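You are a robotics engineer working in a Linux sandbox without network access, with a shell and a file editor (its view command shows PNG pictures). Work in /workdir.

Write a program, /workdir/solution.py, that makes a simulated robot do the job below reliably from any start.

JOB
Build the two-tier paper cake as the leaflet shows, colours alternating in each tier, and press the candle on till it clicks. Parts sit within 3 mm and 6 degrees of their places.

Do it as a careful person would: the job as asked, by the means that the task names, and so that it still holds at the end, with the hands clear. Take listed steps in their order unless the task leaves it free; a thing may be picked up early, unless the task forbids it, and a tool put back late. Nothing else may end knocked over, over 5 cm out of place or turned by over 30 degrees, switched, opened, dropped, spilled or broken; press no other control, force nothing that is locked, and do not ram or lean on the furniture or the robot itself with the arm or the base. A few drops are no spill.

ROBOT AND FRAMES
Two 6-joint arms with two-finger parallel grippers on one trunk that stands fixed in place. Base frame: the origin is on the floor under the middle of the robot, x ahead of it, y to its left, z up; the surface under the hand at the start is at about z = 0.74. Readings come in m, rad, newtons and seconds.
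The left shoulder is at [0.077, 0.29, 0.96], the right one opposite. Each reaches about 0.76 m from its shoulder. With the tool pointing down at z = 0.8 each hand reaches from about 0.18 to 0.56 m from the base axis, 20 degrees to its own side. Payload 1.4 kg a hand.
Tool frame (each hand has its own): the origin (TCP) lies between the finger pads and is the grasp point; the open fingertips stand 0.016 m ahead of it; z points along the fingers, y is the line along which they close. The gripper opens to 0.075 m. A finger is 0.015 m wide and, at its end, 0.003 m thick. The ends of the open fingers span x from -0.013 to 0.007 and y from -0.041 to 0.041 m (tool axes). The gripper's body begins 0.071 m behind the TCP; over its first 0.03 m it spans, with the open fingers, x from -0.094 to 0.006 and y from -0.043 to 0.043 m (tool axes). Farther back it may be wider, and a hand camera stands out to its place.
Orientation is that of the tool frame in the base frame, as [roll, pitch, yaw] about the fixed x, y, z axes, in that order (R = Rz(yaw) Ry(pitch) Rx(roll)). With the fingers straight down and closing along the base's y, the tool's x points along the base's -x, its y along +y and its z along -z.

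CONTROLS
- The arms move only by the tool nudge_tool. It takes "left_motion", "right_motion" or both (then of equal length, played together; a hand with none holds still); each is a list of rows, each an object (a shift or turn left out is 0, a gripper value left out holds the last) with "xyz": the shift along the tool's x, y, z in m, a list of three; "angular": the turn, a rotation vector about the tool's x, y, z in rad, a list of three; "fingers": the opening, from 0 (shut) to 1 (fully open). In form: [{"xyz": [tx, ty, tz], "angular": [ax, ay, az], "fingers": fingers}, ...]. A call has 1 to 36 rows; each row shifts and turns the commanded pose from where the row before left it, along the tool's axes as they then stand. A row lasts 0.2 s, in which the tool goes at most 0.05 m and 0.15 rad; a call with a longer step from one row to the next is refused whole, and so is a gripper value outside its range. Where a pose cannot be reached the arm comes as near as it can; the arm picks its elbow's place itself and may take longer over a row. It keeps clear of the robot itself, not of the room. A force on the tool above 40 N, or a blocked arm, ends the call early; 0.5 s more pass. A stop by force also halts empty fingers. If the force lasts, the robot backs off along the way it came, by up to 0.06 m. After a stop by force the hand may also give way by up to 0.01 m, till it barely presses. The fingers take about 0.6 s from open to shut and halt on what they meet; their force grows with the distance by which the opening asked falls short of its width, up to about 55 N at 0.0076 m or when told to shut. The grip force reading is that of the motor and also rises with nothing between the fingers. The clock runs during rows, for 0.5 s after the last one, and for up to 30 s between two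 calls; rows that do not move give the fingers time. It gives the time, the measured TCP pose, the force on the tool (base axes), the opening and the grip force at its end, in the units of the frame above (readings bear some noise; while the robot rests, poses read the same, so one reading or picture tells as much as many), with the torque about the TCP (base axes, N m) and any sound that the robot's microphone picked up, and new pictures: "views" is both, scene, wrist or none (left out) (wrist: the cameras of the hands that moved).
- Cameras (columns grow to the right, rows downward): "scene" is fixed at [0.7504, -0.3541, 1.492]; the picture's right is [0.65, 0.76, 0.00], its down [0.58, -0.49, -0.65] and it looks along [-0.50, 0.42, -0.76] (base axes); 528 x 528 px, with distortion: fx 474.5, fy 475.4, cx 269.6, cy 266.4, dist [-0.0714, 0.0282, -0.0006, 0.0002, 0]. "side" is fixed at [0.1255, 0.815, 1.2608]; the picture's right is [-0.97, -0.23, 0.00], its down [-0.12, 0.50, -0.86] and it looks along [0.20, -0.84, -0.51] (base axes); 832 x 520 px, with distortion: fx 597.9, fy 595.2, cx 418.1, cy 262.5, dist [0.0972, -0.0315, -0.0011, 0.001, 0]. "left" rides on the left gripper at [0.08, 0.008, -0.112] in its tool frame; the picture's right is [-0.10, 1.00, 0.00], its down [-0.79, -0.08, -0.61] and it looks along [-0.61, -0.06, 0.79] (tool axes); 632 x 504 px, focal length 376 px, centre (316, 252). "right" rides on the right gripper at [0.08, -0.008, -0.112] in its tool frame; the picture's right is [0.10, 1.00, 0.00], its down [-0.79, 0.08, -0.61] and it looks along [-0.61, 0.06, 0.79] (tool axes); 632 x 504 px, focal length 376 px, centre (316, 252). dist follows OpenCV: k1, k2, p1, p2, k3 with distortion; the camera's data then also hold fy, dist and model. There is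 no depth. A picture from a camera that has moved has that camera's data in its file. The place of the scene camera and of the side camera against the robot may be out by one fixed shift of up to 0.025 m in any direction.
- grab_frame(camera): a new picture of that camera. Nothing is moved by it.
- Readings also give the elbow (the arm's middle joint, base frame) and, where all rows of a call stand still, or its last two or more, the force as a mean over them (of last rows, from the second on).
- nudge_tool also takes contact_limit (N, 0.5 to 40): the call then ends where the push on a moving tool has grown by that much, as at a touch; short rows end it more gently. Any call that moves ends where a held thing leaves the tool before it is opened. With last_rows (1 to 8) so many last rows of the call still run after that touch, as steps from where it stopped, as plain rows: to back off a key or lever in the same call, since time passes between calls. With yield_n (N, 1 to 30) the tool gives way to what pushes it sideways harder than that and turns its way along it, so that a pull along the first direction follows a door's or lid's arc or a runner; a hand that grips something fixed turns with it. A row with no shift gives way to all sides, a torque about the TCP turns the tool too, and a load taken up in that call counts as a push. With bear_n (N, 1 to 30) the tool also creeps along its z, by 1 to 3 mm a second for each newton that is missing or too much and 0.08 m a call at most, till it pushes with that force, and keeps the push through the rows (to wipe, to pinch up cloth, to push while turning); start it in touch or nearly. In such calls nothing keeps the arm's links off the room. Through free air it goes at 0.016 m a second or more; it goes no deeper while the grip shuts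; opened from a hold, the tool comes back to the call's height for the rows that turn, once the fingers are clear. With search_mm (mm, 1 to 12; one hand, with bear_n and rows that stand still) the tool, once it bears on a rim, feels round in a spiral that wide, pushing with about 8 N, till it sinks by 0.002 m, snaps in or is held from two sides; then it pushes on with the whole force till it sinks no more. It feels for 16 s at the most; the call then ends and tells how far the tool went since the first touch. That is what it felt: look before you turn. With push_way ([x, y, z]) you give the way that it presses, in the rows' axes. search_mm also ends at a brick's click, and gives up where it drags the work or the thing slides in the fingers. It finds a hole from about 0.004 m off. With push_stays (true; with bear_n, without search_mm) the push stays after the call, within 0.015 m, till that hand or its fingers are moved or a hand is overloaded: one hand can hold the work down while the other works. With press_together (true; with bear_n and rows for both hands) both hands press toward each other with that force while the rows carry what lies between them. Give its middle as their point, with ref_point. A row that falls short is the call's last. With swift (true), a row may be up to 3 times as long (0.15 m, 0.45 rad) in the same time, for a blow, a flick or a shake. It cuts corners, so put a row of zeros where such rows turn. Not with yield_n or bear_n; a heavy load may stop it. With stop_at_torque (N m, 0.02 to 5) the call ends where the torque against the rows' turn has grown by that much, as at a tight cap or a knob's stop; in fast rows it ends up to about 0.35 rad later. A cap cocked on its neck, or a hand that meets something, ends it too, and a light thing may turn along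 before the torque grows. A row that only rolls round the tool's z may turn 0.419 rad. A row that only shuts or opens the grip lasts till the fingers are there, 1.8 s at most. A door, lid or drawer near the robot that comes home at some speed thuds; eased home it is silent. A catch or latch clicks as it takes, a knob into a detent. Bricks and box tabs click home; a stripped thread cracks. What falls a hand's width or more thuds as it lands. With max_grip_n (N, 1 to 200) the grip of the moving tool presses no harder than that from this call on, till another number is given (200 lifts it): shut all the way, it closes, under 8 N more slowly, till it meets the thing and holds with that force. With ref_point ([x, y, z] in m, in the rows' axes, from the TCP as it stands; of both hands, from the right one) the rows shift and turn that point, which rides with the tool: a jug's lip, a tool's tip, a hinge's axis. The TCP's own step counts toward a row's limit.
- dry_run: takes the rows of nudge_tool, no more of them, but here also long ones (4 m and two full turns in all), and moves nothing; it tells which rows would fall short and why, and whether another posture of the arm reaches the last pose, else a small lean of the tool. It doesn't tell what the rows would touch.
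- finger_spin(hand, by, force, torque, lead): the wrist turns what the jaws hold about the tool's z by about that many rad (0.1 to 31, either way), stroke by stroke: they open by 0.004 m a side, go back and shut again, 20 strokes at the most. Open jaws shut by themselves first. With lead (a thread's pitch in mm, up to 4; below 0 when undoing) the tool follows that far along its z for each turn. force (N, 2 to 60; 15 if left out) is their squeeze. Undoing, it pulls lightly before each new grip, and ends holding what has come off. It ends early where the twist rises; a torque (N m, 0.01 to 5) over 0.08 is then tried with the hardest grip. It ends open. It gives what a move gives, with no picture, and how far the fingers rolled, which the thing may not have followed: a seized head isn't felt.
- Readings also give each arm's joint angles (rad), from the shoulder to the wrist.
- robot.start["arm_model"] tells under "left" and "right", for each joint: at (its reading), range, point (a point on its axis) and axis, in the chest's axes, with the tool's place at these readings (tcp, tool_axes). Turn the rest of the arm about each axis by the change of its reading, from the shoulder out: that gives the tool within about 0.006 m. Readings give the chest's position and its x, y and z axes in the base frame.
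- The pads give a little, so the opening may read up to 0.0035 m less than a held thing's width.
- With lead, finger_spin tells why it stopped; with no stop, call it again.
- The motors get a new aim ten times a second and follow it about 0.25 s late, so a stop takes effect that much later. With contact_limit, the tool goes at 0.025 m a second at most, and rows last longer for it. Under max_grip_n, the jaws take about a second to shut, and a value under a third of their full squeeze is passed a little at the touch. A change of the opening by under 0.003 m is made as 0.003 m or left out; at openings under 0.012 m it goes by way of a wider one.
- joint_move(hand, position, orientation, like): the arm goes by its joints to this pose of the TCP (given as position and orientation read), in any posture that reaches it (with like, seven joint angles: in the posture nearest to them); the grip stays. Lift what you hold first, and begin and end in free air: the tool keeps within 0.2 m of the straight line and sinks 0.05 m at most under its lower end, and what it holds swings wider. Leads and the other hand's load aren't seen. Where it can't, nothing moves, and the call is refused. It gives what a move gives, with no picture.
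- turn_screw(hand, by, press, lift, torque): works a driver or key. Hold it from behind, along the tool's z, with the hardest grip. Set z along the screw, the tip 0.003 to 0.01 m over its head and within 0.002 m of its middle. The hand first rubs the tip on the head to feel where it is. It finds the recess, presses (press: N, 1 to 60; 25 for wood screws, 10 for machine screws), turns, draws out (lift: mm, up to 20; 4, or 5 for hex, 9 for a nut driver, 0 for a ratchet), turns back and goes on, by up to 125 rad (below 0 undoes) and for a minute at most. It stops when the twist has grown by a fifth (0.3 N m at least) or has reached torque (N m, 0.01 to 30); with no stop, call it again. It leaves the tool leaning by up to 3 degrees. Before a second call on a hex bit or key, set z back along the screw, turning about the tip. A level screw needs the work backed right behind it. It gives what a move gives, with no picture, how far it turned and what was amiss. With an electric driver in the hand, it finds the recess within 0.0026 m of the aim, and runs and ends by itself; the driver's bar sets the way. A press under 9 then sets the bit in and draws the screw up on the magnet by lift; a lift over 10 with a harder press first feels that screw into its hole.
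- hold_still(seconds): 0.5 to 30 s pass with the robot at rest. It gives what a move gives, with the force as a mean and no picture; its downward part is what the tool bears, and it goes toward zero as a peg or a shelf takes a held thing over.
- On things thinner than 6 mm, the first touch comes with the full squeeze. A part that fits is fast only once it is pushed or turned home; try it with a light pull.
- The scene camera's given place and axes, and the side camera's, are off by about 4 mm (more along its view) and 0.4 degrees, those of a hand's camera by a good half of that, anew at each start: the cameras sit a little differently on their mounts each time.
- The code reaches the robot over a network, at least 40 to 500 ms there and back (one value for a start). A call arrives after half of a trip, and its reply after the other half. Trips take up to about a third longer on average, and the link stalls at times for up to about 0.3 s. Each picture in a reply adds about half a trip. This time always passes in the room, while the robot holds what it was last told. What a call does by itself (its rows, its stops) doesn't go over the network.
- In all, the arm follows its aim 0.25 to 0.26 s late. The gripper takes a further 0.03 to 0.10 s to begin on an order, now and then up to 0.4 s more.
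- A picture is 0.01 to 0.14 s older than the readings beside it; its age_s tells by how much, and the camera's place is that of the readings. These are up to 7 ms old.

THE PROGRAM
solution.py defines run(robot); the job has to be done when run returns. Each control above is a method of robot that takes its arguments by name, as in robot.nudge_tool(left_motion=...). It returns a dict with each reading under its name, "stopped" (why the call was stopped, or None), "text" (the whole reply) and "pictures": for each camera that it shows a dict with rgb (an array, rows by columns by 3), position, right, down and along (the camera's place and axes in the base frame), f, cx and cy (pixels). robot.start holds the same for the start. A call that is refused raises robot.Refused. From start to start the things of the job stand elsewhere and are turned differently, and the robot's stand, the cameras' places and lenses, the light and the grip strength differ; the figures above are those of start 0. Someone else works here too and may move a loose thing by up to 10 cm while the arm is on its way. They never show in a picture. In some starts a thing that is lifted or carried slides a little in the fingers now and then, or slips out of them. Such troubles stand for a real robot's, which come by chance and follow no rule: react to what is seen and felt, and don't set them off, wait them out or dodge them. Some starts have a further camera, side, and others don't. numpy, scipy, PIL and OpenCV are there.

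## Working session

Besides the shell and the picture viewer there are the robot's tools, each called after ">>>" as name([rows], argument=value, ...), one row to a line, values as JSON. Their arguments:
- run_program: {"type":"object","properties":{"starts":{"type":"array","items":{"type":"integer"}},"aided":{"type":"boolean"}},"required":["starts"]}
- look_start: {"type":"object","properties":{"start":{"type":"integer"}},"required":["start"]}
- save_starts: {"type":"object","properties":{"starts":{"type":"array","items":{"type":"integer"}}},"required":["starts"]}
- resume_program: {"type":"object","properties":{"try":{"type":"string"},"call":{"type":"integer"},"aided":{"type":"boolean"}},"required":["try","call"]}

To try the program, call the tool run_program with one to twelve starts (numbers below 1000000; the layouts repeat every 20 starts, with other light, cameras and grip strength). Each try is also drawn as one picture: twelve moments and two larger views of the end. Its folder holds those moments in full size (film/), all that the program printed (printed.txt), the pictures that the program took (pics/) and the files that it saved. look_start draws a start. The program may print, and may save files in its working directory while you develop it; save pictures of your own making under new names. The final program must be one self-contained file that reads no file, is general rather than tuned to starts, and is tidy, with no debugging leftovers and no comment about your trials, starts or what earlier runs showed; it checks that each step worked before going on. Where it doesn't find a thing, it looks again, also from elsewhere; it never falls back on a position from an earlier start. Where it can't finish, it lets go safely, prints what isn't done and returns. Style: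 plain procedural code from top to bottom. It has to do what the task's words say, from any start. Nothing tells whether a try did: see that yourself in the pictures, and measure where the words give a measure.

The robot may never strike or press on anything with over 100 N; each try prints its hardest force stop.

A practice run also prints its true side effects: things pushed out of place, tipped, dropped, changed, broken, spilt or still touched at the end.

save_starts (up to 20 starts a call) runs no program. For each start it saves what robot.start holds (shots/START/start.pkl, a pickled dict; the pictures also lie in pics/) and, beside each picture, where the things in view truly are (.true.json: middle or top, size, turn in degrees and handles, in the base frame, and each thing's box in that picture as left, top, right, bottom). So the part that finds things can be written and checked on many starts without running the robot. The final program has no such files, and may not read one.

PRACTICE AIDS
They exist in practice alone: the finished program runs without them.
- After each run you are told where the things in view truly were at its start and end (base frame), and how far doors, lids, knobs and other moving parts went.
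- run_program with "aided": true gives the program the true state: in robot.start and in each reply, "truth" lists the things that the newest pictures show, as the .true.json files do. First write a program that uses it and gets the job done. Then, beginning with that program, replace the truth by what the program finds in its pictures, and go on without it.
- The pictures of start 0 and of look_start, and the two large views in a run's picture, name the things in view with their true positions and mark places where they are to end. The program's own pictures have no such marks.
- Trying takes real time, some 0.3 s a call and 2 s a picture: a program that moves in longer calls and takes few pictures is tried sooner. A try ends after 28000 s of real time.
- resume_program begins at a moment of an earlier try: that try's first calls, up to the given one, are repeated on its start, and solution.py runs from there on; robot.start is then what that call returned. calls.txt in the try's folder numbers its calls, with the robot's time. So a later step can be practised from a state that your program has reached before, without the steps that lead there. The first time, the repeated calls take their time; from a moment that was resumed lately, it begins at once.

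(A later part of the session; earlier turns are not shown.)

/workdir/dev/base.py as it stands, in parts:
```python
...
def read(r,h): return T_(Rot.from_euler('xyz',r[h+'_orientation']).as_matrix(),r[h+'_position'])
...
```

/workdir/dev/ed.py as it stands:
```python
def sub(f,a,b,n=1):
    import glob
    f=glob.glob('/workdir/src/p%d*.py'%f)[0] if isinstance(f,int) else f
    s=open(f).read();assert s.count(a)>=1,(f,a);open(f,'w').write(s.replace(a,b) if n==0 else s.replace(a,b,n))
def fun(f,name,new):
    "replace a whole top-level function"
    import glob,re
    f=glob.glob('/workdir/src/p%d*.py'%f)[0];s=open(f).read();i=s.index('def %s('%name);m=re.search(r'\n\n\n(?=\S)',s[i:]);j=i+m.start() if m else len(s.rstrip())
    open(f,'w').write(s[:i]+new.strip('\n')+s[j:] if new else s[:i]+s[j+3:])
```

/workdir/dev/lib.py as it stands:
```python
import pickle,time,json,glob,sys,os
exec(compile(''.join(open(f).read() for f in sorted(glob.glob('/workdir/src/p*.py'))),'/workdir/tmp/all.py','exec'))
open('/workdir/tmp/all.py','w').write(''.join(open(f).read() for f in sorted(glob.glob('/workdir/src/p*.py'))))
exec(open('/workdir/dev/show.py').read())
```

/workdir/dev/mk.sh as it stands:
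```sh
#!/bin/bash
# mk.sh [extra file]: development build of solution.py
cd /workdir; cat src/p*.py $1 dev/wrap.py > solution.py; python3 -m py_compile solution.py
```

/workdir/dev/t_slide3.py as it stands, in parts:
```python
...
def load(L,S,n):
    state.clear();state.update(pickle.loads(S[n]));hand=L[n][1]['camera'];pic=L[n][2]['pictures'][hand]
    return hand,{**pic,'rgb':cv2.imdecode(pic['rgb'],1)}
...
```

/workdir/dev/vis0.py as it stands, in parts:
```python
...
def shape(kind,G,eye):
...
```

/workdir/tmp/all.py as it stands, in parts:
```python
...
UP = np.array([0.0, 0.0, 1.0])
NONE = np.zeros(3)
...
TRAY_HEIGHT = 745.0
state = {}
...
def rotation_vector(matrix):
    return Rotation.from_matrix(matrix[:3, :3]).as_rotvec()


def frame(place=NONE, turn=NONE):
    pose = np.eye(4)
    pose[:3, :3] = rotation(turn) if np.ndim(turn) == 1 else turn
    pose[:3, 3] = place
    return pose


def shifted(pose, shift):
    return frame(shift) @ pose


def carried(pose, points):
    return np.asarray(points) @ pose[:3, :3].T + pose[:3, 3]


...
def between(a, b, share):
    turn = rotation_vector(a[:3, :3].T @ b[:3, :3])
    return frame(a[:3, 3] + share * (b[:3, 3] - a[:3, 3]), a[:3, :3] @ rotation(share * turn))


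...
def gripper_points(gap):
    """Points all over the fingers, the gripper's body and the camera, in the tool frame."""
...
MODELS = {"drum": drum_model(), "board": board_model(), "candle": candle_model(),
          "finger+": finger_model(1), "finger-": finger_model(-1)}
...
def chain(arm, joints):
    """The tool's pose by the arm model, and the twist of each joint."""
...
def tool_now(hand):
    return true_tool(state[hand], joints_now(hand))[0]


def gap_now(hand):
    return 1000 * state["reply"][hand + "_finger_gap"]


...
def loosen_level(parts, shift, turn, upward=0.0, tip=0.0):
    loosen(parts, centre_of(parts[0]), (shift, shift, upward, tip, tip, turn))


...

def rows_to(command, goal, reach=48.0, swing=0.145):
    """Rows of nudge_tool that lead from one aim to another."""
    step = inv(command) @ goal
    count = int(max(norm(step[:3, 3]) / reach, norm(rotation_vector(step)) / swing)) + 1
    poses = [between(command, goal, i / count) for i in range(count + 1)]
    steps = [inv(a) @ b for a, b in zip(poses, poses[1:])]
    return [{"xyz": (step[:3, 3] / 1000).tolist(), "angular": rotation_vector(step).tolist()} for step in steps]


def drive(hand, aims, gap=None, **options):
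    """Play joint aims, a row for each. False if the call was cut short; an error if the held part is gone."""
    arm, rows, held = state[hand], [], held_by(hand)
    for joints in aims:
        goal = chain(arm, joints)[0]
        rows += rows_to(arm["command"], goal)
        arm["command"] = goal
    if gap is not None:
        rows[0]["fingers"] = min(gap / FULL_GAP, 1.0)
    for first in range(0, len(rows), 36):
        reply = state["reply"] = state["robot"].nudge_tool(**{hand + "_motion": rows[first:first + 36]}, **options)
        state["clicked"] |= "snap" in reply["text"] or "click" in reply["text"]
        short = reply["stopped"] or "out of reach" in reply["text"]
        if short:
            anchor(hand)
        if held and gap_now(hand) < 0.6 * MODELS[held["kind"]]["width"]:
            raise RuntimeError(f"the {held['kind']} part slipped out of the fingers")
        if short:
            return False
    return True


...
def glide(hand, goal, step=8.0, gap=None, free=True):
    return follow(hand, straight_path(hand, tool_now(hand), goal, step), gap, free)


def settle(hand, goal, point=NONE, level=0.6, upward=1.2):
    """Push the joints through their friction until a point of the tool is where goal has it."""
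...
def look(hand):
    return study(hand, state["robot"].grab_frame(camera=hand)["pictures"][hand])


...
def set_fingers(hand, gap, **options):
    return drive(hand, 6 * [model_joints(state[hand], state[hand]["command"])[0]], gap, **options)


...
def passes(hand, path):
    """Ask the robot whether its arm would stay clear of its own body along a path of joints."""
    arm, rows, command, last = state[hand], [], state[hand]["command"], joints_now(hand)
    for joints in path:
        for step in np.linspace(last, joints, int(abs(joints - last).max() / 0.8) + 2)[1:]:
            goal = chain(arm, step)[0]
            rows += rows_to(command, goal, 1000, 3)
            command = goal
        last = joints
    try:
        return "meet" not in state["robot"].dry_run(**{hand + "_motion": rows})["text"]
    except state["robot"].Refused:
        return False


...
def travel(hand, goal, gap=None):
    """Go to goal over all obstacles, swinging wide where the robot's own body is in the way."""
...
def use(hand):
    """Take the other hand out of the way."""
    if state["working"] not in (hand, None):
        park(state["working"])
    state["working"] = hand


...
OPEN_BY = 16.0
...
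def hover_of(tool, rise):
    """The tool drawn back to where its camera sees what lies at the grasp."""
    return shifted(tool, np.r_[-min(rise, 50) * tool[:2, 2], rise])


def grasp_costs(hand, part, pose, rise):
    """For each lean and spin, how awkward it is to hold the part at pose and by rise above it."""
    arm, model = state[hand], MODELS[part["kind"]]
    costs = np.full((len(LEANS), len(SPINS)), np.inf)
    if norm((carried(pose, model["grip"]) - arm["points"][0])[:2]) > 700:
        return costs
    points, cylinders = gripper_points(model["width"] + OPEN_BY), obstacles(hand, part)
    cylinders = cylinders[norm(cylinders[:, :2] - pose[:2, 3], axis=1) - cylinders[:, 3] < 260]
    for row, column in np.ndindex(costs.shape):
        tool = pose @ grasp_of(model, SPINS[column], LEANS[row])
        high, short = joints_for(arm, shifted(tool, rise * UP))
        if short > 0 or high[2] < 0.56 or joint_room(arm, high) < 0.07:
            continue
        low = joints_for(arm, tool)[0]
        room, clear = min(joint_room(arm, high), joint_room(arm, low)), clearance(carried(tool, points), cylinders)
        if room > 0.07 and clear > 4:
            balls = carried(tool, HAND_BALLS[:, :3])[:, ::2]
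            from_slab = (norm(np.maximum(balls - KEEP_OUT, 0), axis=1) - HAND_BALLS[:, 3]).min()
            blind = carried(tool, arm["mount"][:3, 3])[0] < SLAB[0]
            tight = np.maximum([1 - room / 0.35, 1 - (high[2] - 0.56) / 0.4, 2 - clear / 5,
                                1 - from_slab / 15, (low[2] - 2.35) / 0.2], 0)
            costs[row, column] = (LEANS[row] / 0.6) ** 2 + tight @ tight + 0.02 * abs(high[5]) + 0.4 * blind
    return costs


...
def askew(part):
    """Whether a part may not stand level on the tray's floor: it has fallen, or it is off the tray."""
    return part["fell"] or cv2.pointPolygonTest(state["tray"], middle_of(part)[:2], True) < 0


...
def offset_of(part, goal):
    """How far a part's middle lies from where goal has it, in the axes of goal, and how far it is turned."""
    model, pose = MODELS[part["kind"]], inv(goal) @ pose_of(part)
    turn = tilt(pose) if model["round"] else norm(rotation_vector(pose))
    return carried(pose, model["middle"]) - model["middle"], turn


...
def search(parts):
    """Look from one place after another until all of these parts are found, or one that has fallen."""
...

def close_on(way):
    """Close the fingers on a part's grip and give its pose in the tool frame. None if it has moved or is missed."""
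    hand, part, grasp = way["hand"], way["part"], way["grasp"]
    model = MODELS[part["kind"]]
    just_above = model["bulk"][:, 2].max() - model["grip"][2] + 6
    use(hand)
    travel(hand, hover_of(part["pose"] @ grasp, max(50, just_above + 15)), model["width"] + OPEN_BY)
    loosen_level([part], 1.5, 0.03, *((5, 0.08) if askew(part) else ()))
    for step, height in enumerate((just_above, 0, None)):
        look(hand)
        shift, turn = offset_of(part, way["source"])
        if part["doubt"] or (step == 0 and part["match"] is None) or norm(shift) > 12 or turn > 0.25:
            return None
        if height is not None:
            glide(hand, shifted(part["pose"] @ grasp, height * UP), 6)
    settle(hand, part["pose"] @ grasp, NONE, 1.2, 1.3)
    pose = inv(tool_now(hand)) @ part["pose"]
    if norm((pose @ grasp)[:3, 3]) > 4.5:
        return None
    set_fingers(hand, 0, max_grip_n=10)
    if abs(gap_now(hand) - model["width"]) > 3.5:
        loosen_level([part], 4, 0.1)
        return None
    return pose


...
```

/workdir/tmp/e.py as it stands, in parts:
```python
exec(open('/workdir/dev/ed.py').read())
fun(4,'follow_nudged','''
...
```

View /workdir/runs/031_start203/film.png

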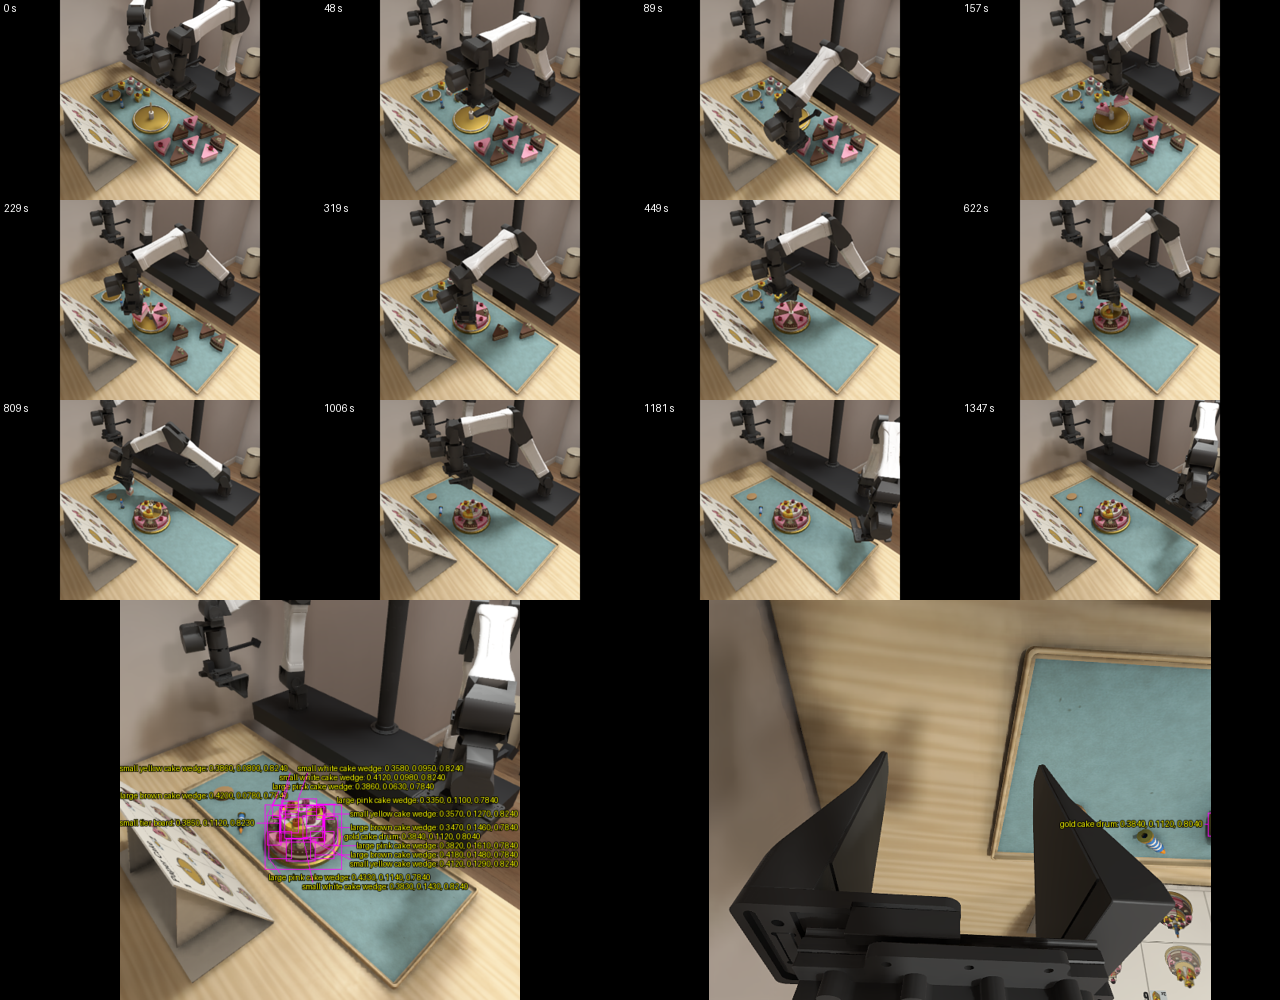

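```bash
cd /workdir && python3 - <<'E'
import cv2,numpy as np
ims=[cv2.resize(cv2.imread(f'shots/{s}/pics/000_scene.png'),(400,400),interpolation=cv2.INTER_AREA) for s in range(20)]
for i,im in enumerate(ims): cv2.putText(im,str(i),(5,25),0,0.8,(0,255,255),2)
cv2.imwrite('tmp/m.png',np.vstack([np.hstack(ims[i:i+5]) for i in range(0,20,5)]))
E
```

```text
(no output)
```

View /workdir/tmp/m.png

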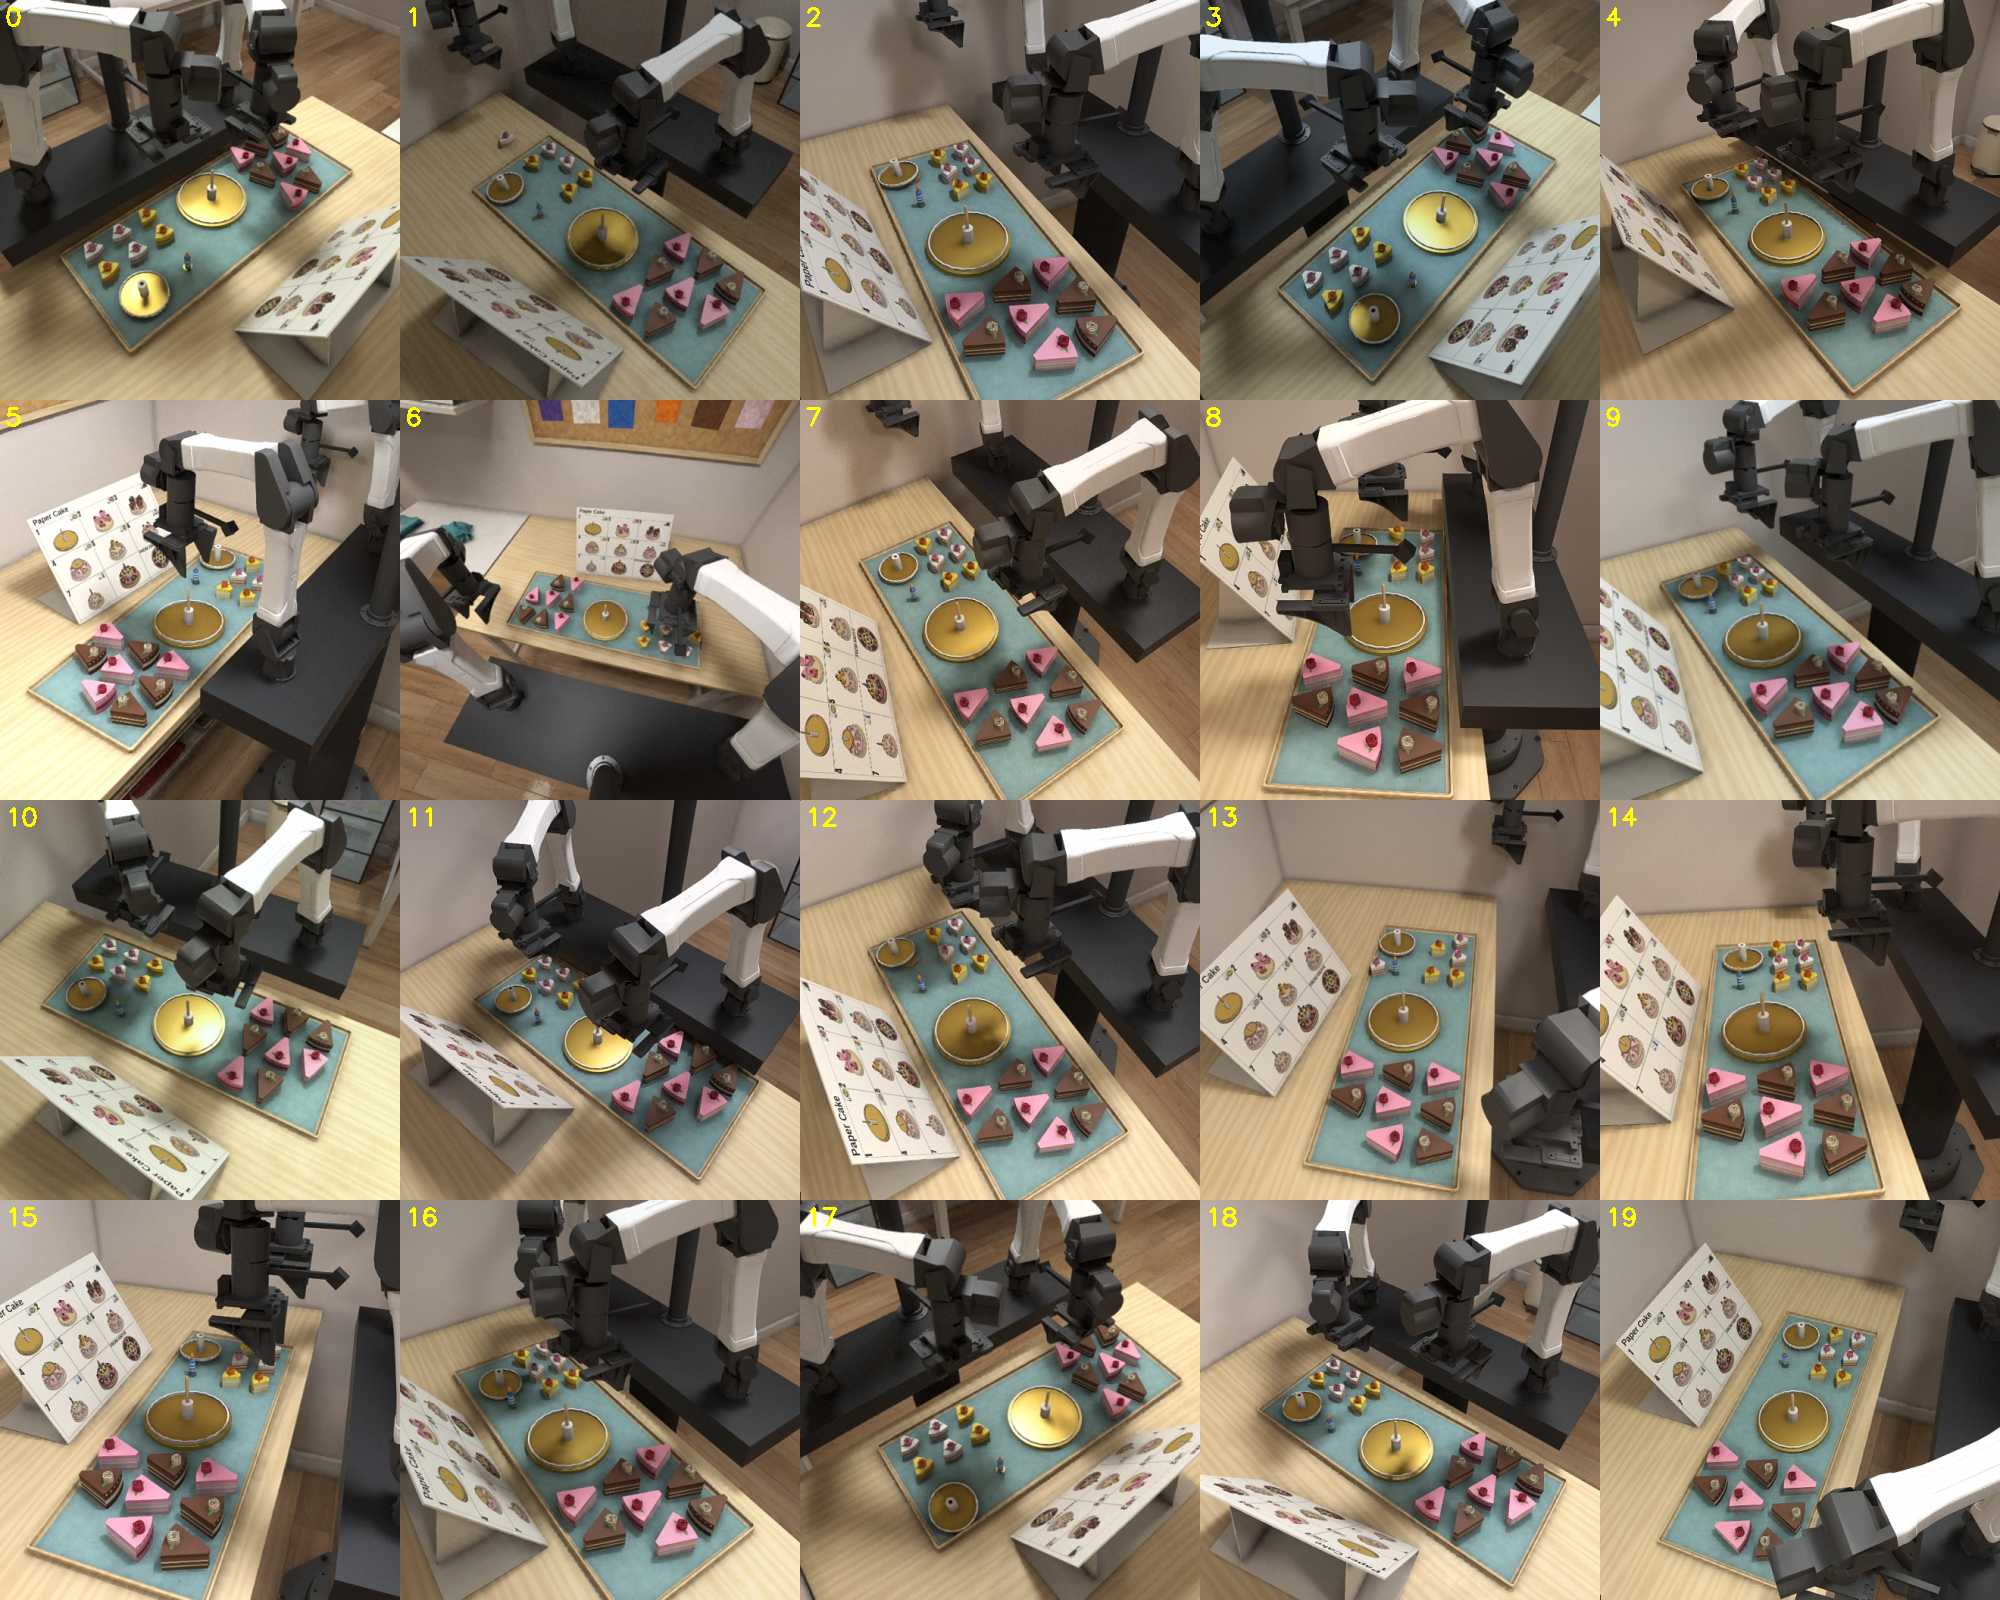

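```bash
cd /workdir && awk '$1>=553 && $1<=601' runs/031_start203/trace.txt | cut -c1-170; python3 dev/m.py 031_start203 567 569 579 590 592 594 599; cat dev/m.py; ls runs/031_start203/film
```

```text
 553  937.1 look left 16:0.70 
 560  947.2 settle False 7 [ 4.  -3.2  3.2 -0.6 -0.5 -0. ]
 560  947.2 PICK False gap 30.0 0.0
 562  951.4 glide z822 [ 2.7 -1.8 -4.6  0.   0.1  0. ] F [2.5, -3.2, -0.5] gap 30.0
 563  951.4 look left 16:0.73 
 563  951.4 SEATED 1:0.4/0.3 2:0.9/0.5 3:0.8/0.6 4:0.5/0.1 5:0.5/0.4 6:0.2/0.2 7:0.9/0.2 8:1.4/0.5 9:0.5/0.2 10:0.7/0.5 11:0.5/0.3 12:0.6/0.8 13:0.5/0.4 14:0.9/0.6 15:0.4
 563  951.4 PLAN left candle#16 seat 0 lean 9 spin 210 cost 1.43 cpu 1.1
 564  959.6 travel left [436. -69. 849.] [ 3.5 -0.  -9.1  0.3  0.5  0.2] q [ 0.92  1.22  0.49  1.41  1.77 -1.72]
 565  959.6 look left 0:0.50 1:0.72 5:0.66 7:0.67 16:0.63 
 566  961.6 glide z834 [ 5.1  0.4 -6.7  0.1  0.2 -0.1] F [1.8, -3.0, -0.1] gap 30.0
 567  961.6 look left 0:0.49 1:0.69 5:0.72 7:0.68 16:0.70 
 568  965.2 glide z768 [ 9.4 -3.2 37.8  1.  -4.  -0.1] F [-1.6, -2.2, 10.4] gap 30.2
 569  965.2 look left 0:0.47 1:0.68 16:0.62 
 576  975.7 settle False 7 [ 1.5  4.1 -5.1  2.  -0.9 -0.2]
 576  975.7 PICK False gap 29.7 0.0
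 578  979.9 glide z813 [ 2.5 -3.3 -0.4 -0.4  0.  -0.1] F [-0.1, -0.9, -0.3] gap 30.0
 579  979.9 look left 0:0.49 1:0.66 5:0.75 7:0.72 
 579  979.9 SEATED 1:0.3/0.2 2:0.9/0.5 3:0.8/0.6 4:0.5/0.1 5:0.5/0.4 6:0.2/0.2 7:0.9/0.2 8:1.4/0.5 9:0.5/0.2 10:0.7/0.5 11:0.5/0.3 12:0.6/0.8 13:0.5/0.4 14:0.9/0.6 15:0.4
 582  990.9 travel left [250. 440. 960.] [ 1.1 -1.8 -3.5  0.6 -0.7  0. ] q [-0.5  -0.01  1.94  1.19  1.62 -0.52]
 584  995.4 travel right [384. -76. 956.] [ 2.3  0.2 -0.7  0.1 -0.2  0.2] q [0.58 0.56 1.18 1.3  1.59 0.27]
 585  995.4 look right 0:0.69 1:0.81 3:0.73 4:0.79 5:0.75 7:0.73 9:0.69 10:0.66 11:0.69 12:0.68 13:0.73 14:0.75 15:0.83 
 587 1000.6 travel right [ 250. -360.  960.] [-0.7  0.1  1.7 -0.5 -0.5  0.1] q [-0.25 -0.13  2.03  1.24  1.58 -0.23]
 589 1005.5 travel left [370.  86. 962.] [ 2.8 -1.1 -1.  -0.3  0.1  0. ] q [0.59 0.61 1.1  1.42 1.62 0.24]
 590 1005.5 look left 0:0.71 1:0.76 2:0.75 3:0.69 5:0.73 7:0.75 8:0.76 9:0.76 10:0.78 11:0.74 12:0.77 13:0.79 14:0.77 15:0.82 
 591 1009.2 travel left [312. 264. 965.] [ 2.  -0.1 -2.2 -0.2 -0.2 -0.1] q [0.15 0.2  1.7  1.34 1.61 0.06]
 592 1009.2 look left 0:0.77 1:0.77 2:0.82 4:0.77 6:0.73 7:0.71 8:0.67 9:0.82 10:0.76 12:0.73 13:0.85 15:0.79 16:0.11? 
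 593 1012.8 travel left [430. 265. 962.] [ 0.8 -0.1  1.1  0.  -0.2  0. ] q [0.11 0.58 1.13 1.42 1.62 0.04]
 594 1012.8 look left 0:0.81 2:0.81 3:0.70 5:0.72 8:0.76 9:0.74 10:0.73 11:0.75 12:0.61 13:0.83 14:0.80 
 596 1017.1 travel left [250. 440. 960.] [ 0.7 -3.3 -4.2  0.1  0.1  0.3] q [-0.5   0.    1.93  1.21  1.62 -0.52]
 598 1020.8 travel right [ 311. -147.  964.] [ 1.8 -0.3  0.2 -0.1 -0.   0.1] q [0.5  0.34 1.51 1.39 1.55 0.21]
 599 1020.8 look right 0:0.83 4:0.81 6:0.63 7:0.77 9:0.80 10:0.70 12:0.82 13:0.77 15:0.81 
 600 1024.0 travel right [ 409. -154.  956.] [ 1.1 -0.1  1.4 -0.1 -0.2  0. ] q [0.38 0.49 1.29 1.26 1.59 0.19]
 601 1024.0 look right 0:0.58 1:0.83 3:0.74 5:0.74 9:0.44 14:0.82 
import sys,cv2,numpy as np,glob
# m.py run n1 n2 ... : montage of overlays
r=sys.argv[1];ims=[]
for n in sys.argv[2:]:
    im=cv2.imread(f'/workdir/runs/{r}/v{int(n):04d}.jpg')[:800,130:1134]
    im=cv2.resize(im,None,fx=.66,fy=.66,interpolation=cv2.INTER_AREA);cv2.putText(im,n,(5,20),0,.7,(0,0,255),2);ims.append(im)
c=2 if len(ims)<5 else 3
while len(ims)%c: ims.append(ims[0]*0)
cv2.imwrite('/workdir/tmp/m.png',np.vstack([np.hstack(ims[i:i+c]) for i in range(0,len(ims),c)]))
00_0s.png
01_48s.png
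02_89s.png
03_157s.png
04_229s.png
05_319s.png
06_449s.png
07_622s.png
08_809s.png
09_1006s.png
10_1181s.png
11_1347s.png
```

View /workdir/tmp/m.png

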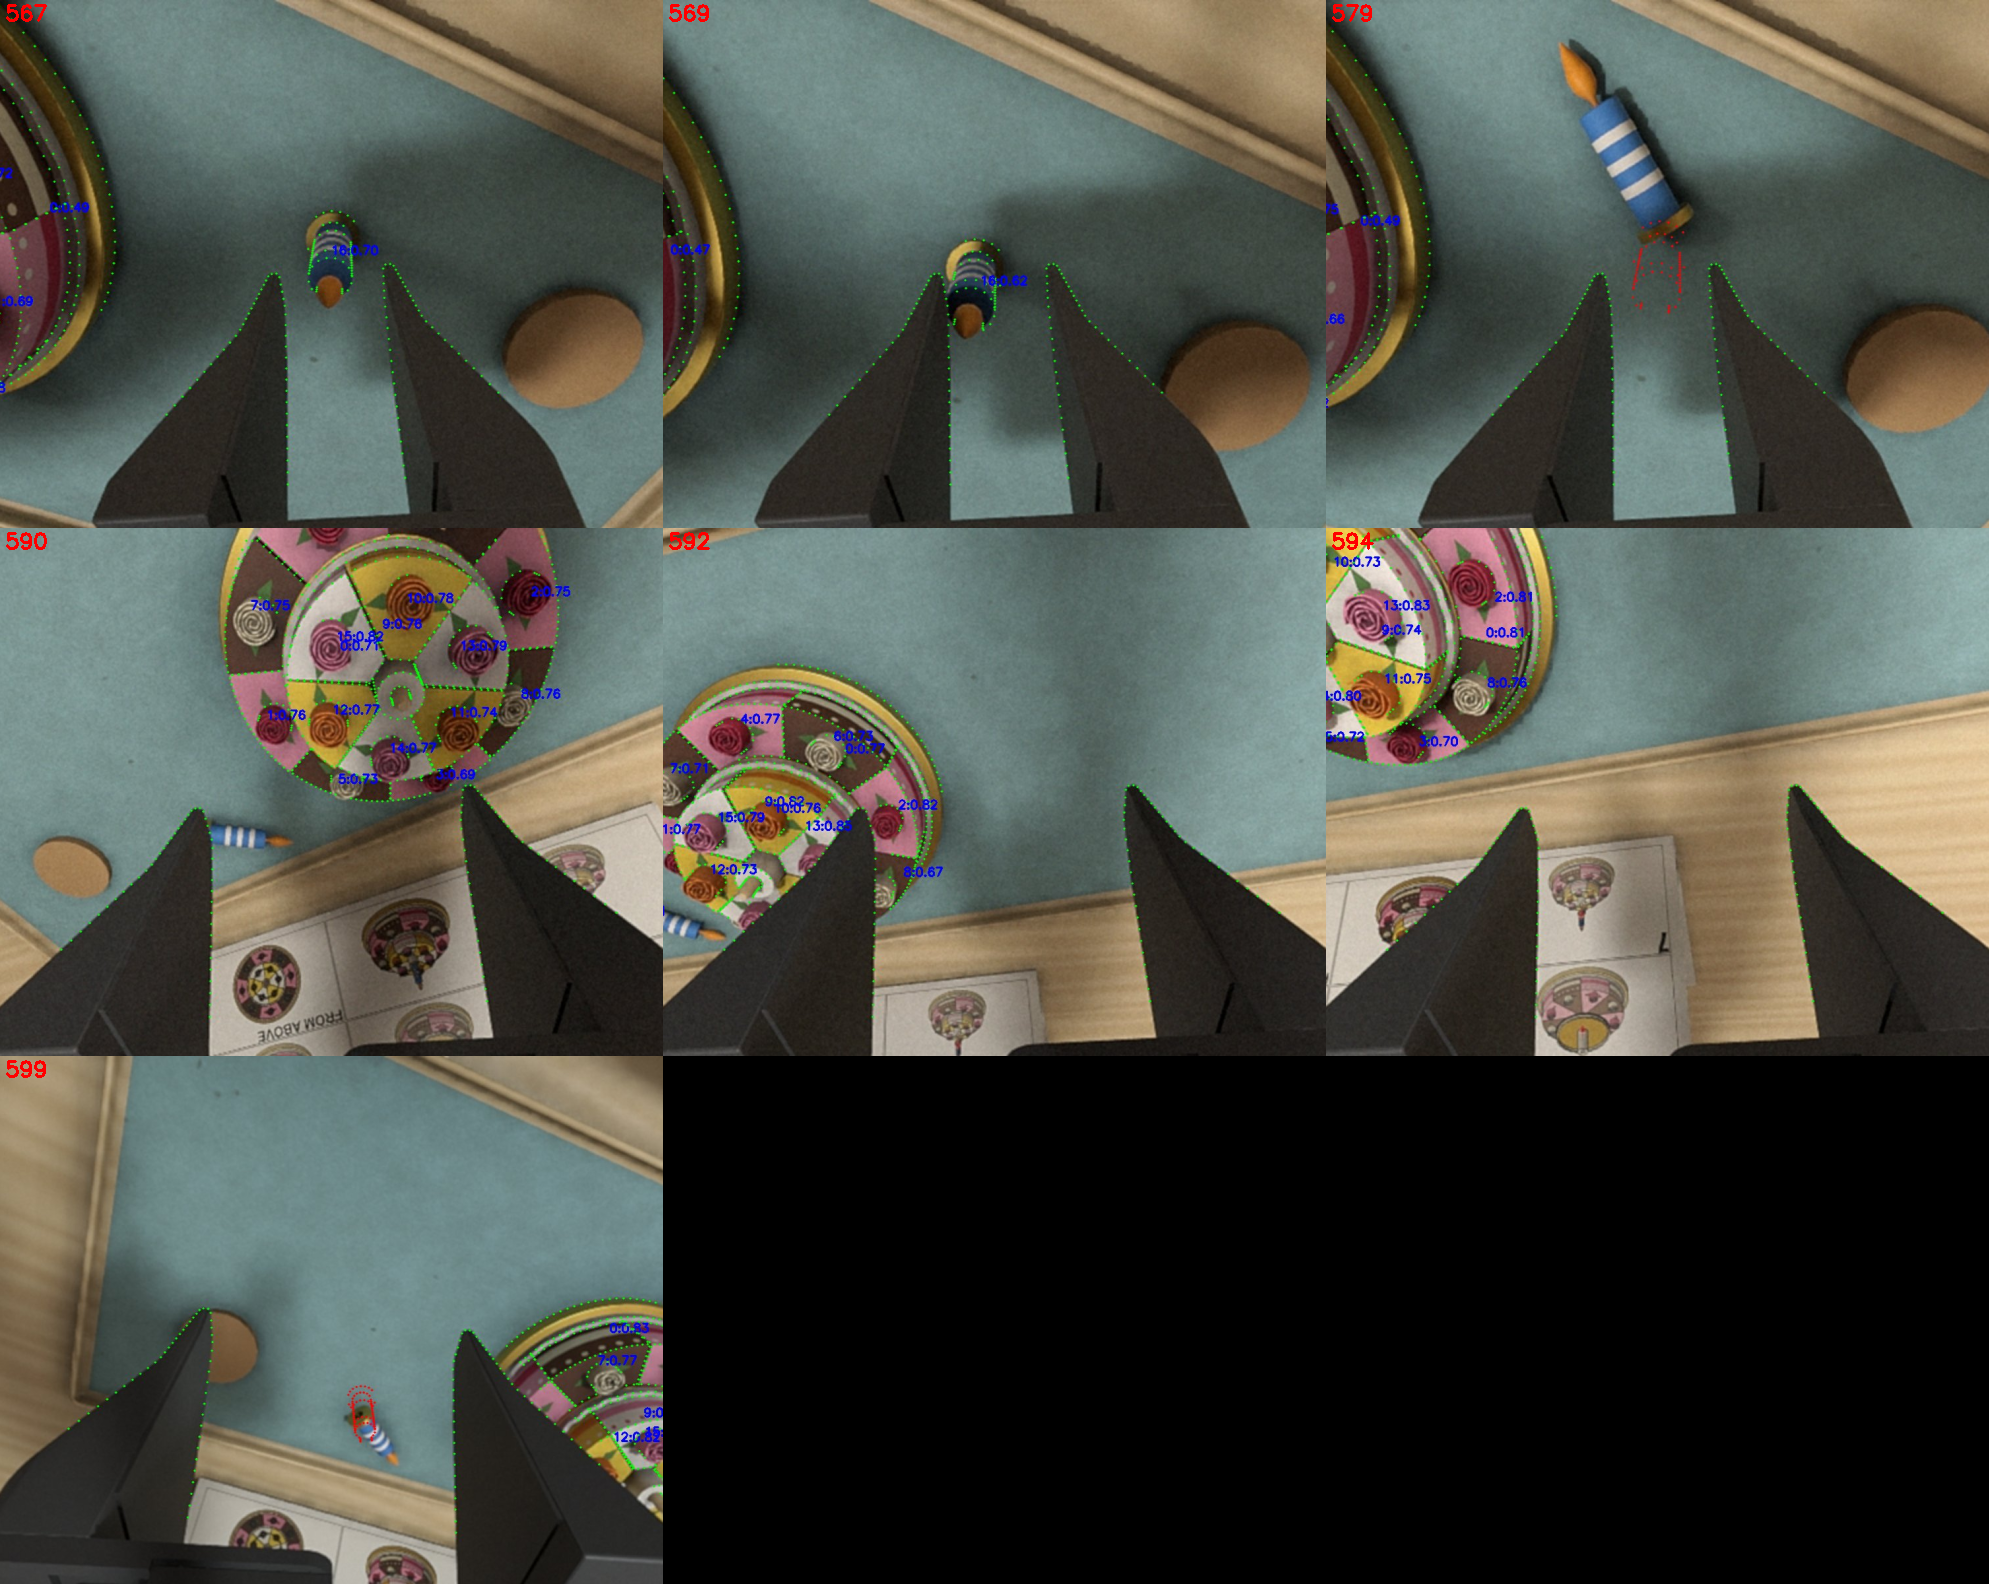

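```bash
cd /workdir && cat > dev/t_easel.py <<'E'
exec(open('/workdir/dev/lib.py').read())
np.set_printoptions(precision=2,suppress=True,linewidth=200)
L=pickle.load(open('/workdir/runs/031_start203/log.pkl','rb'))
for n in (566,568,570,571): print(n,L[n][2]['left_wrist_force'],L[n][2]['left_moment'])
res=[]
for d in sorted(glob.glob('/workdir/runs/02[6-9]_*')+glob.glob('/workdir/runs/031_*')):
    try: S=pickle.load(open(d+'/states.pkl','rb'))
    except Exception: continue
    end=pickle.loads(S['end']);
    if len(end['tray'])<3: continue
    box=cv2.boxPoints(cv2.minAreaRect(end['tray']));far=box[np.argsort(box[:,0])[2:]];t=far[1]-far[0];nrm=np.array([t[1],-t[0]])/norm(t);nrm*=np.sign(nrm[0])
    worst=(-1e9,0)
    for n in S:
        if isinstance(n,int) and n>30:
            state.clear();state.update(pickle.loads(S[n]));h=state['working']
            if not h: continue
            p=carried(tool_now(h),gripper_points(30));v=((p[:,:2]-far[0])@nrm-0.5*(p[:,2]-745)).max()
            worst=max(worst,(v,n))
    res.append((round(float(worst[0])),d[-12:],worst[1],np.round(cv2.minAreaRect(end['tray'])[1]).tolist()))
for r in sorted(res)[::-1][:8]: print(r)
print(len(res))
E
OMP_NUM_THREADS=1 python3 dev/t_easel.py
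```

```text
566 [1.8, -3.0, -0.1] [0.06, -0.04, 0.0]
568 [-1.6, -2.2, 10.4] [0.13, 0.22, 0.02]
570 [-4.4, 2.1, 10.2] [0.17, 0.17, 0.07]
571 [-2.9, 6.5, 5.2] [0.07, 0.04, -0.01]
(25, '031_start203', 680, [288.0, 779.0])
(19, '029_start171', 51, [284.0, 778.0])
(15, '026_start111', 72, [285.0, 776.0])
(15, '/026_start51', 70, [287.0, 776.0])
(12, '031_start204', 70, [776.0, 286.0])
(12, '/026_start31', 70, [287.0, 778.0])
(11, '029_start164', 70, [775.0, 287.0])
(6, '031_start200', 70, [294.0, 777.0])
40
```

```bash
cd /workdir && cp -r src tmp/src_v6 && python3 - <<'E'
import json,numpy as np,cv2
j=json.load(open('shots/19/pics/000_scene.json'));im=cv2.imread('shots/19/pics/000_scene.png');h,w=im.shape[:2]
K=np.array([[j['f'],0,j['cx']],[0,j.get('fy',j['f']),j['cy']],[0,0,1]]);R=np.array([j['right'],j['down'],j['along']]).T;e=np.array(j['position'])*1000
def ray(u,v):
    p=cv2.undistortPoints(np.array([[[u*w/400,v*h/400]]],float),K,np.array(j.get('dist',[0]*5)))[0,0];return R@np.r_[p,1]
def on(r,z): return e+r*(z-e[2])/r[2]
a,b=on(ray(157,123),740),on(ray(103,225),740);t=(b-a)/np.linalg.norm(b-a)
print(a,b,np.linalg.norm(b-a))
for f,uv in ((a,(106,43)),(b,(12,152))):
    r=ray(*uv);p=e+r*((f-e)@t)/(r@t);print(p,p-f)
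print(on(ray(186,113),748),on(ray(58,342),748))
E
python3 - <<'E'
exec(open('/workdir/dev/ed.py').read())
fun(5,'rows_to','''
def rows_to(command, goal, reach=48.0, swing=0.145):
    """Rows of nudge_tool from one aim to another, rounded as the robot takes them, and the aim that they end at."""
    start, step, rows = command, inv(command) @ goal, []
    count = int(max(norm(step[:3, 3]) / reach, norm(rotation_vector(step)) / swing)) + 1
    for i in range(count):
        step = inv(command) @ between(start, goal, (i + 1) / count)
        shift, turn = step[:3, 3].round(1), rotation_vector(step).round(4)
        rows.append({"xyz": (shift / 1000).tolist(), "angular": turn.tolist()})
        command = command @ frame(shift, turn)
    return rows, command
''')
sub(5,'''        goal = chain(arm, joints)[0]
        rows += rows_to(arm["command"], goal)
        arm["command"] = goal
''','''        more, arm["command"] = rows_to(arm["command"], chain(arm, joints)[0])
        rows += more
''')
sub(5,'''            goal = chain(arm, step)[0]
            rows += rows_to(command, goal, 1000, 3)
            command = goal
''','''            more, command = rows_to(command, chain(arm, step)[0], 1000, 3)
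            rows += more
''')
E
```

```text
[ 730.81998963 -266.41109031  740.        ] [726.06796905 140.10539027 740.        ] 406.54425427654695
[ 855.89622585 -264.94899744 1002.66950998] [125.07623622   1.46209287 262.66950998]
[906.92639816 142.21955542 962.45514049] [180.85842911   2.11416516 222.45514049]
[ 654.12560466 -330.02599375  748.        ] [685.27045282 452.18313657 748.        ]
```

```bash
cd /workdir && python3 - <<'E'
exec(open('/workdir/dev/ed.py').read())
sub(6,'''def grasp_costs(hand''','''def toward_leaflet(points):
    """How far points reach beyond the tray's far rim, behind which the leaflet leans back."""
    a, b = sorted(cv2.boxPoints(cv2.minAreaRect(state["tray"])), key=lambda corner: -corner[0])[:2]
    outward = np.array([abs(b[1] - a[1]), (a[0] - b[0]) * np.sign(b[1] - a[1])]) / norm(b - a)
    return ((points[:, :2] - a) @ outward - 0.5 * (points[:, 2] - TRAY_HEIGHT)).max()


def grasp_costs(hand''')
sub(6,'''            tight = np.maximum([1 - room / 0.35, 1 - (high[2] - 0.56) / 0.4, 2 - clear / 5,
                                1 - from_slab / 15, (low[2] - 2.35) / 0.2], 0)''','''            tight = np.maximum([1 - room / 0.35, 1 - (high[2] - 0.56) / 0.4, 2 - clear / 5, 1 - from_slab / 15,
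                                (low[2] - 2.35) / 0.2, toward_leaflet(carried(tool, points)) / 20 - 0.5], 0)''')
fun(7,'close_on','''
def stays_put(way):
    """Look again whether the part is still where the carry was planned for."""
    look(way["hand"])
    shift, turn = offset_of(way["part"], way["source"])
    return not way["part"]["doubt"] and norm(shift) < 12 and turn < 0.25


def close_on(way):
    """Close the fingers on a part's grip and give its pose in the tool frame. None if it has moved or is missed."""
    hand, part, grasp = way["hand"], way["part"], way["grasp"]
    model = MODELS[part["kind"]]
    just_above = (model["bulk"][:, 2].max() - model["grip"][2] + 6) * UP
    use(hand)
    travel(hand, hover_of(part["pose"] @ grasp, max(50, just_above[2] + 15)), model["width"] + OPEN_BY)
    loosen_level([part], 1.5, 0.03, *((5, 0.08) if askew(part) else ()))
    if not stays_put(way) or part["match"] is None:
        return None
    glide(hand, shifted(part["pose"] @ grasp, just_above), 6)
    if not stays_put(way):
        return None
    settle(hand, shifted(part["pose"] @ grasp, just_above), NONE, 2.5, 5)
    glide(hand, part["pose"] @ grasp, 6)
    if not stays_put(way) or (tool_now(hand) - part["pose"] @ grasp)[2, 3] > 9:
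        return None
    settle(hand, part["pose"] @ grasp, NONE, 1.2, 1.3)
    pose = inv(tool_now(hand)) @ part["pose"]
    if norm((pose @ grasp)[:3, 3]) > 4.5:
        return None
    set_fingers(hand, 0, max_grip_n=10)
    if abs(gap_now(hand) - model["width"]) > 3.5:
        loosen_level([part], 4, 0.1)
        return None
    return pose
''')
E
grep -h "^ *[0-9]* *[0-9.]* glide" runs/031_start20[4-7]/trace.txt | head -3; python3 - <<'E'
import glob,re,numpy as np
# misses of the glide to just above and to the grasp, in past runs
A=[];B=[]
for f in glob.glob('/workdir/runs/03[1]_*/trace.txt')+glob.glob('/workdir/runs/029_*/trace.txt'):
    g=None
    for l in open(f):
        if ' PLAN ' in l: g=[]
        m=re.search(r'glide z\d+ \[([^\]]*)\]',l)
        if m and g is not None:
            g.append(np.array(m.group(1).split(),float))
            if len(g)==2: A.append(g[0]);B.append(g[1]);g=None
for X in (np.array(A),np.array(B)):
    print(len(X),np.percentile(np.hypot(X[:,0],X[:,1]),[50,90,99,100]).round(1),np.percentile(X[:,2],[0,1,50,99,100]).round(1),np.percentile(np.linalg.norm(X[:,3:],axis=1),[50,90,99]).round(2))
E
```

```text
  67  133.2 glide z820 [ 0.8  0.1  0.9  0.  -0.2  0.2] F [1.0, -0.9, 0.2] gap 34.1
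  69  135.6 glide z803 [ 0.1  0.4  0.2 -0.1 -0.1  0.1] F [-0.8, -0.1, 0.2] gap 34.1
  73  141.3 glide z823 [-1.4  0.5 -3.2  0.2  0.5 -0. ] F [-0.9, 0.1, -0.5] gap 18.8
341 [1.1 2.5 5.6 7. ] [-6.7 -4.2  0.2  4.8 11.5] [0.3  0.55 0.93]
341 [0.9 1.9 5.7 9.9] [-1.9 -1.5  0.3  4.9 37.8] [0.22 0.42 1.05]
```

```bash
cd /workdir && bash dev/mk.sh
```

```text
(no output)
```

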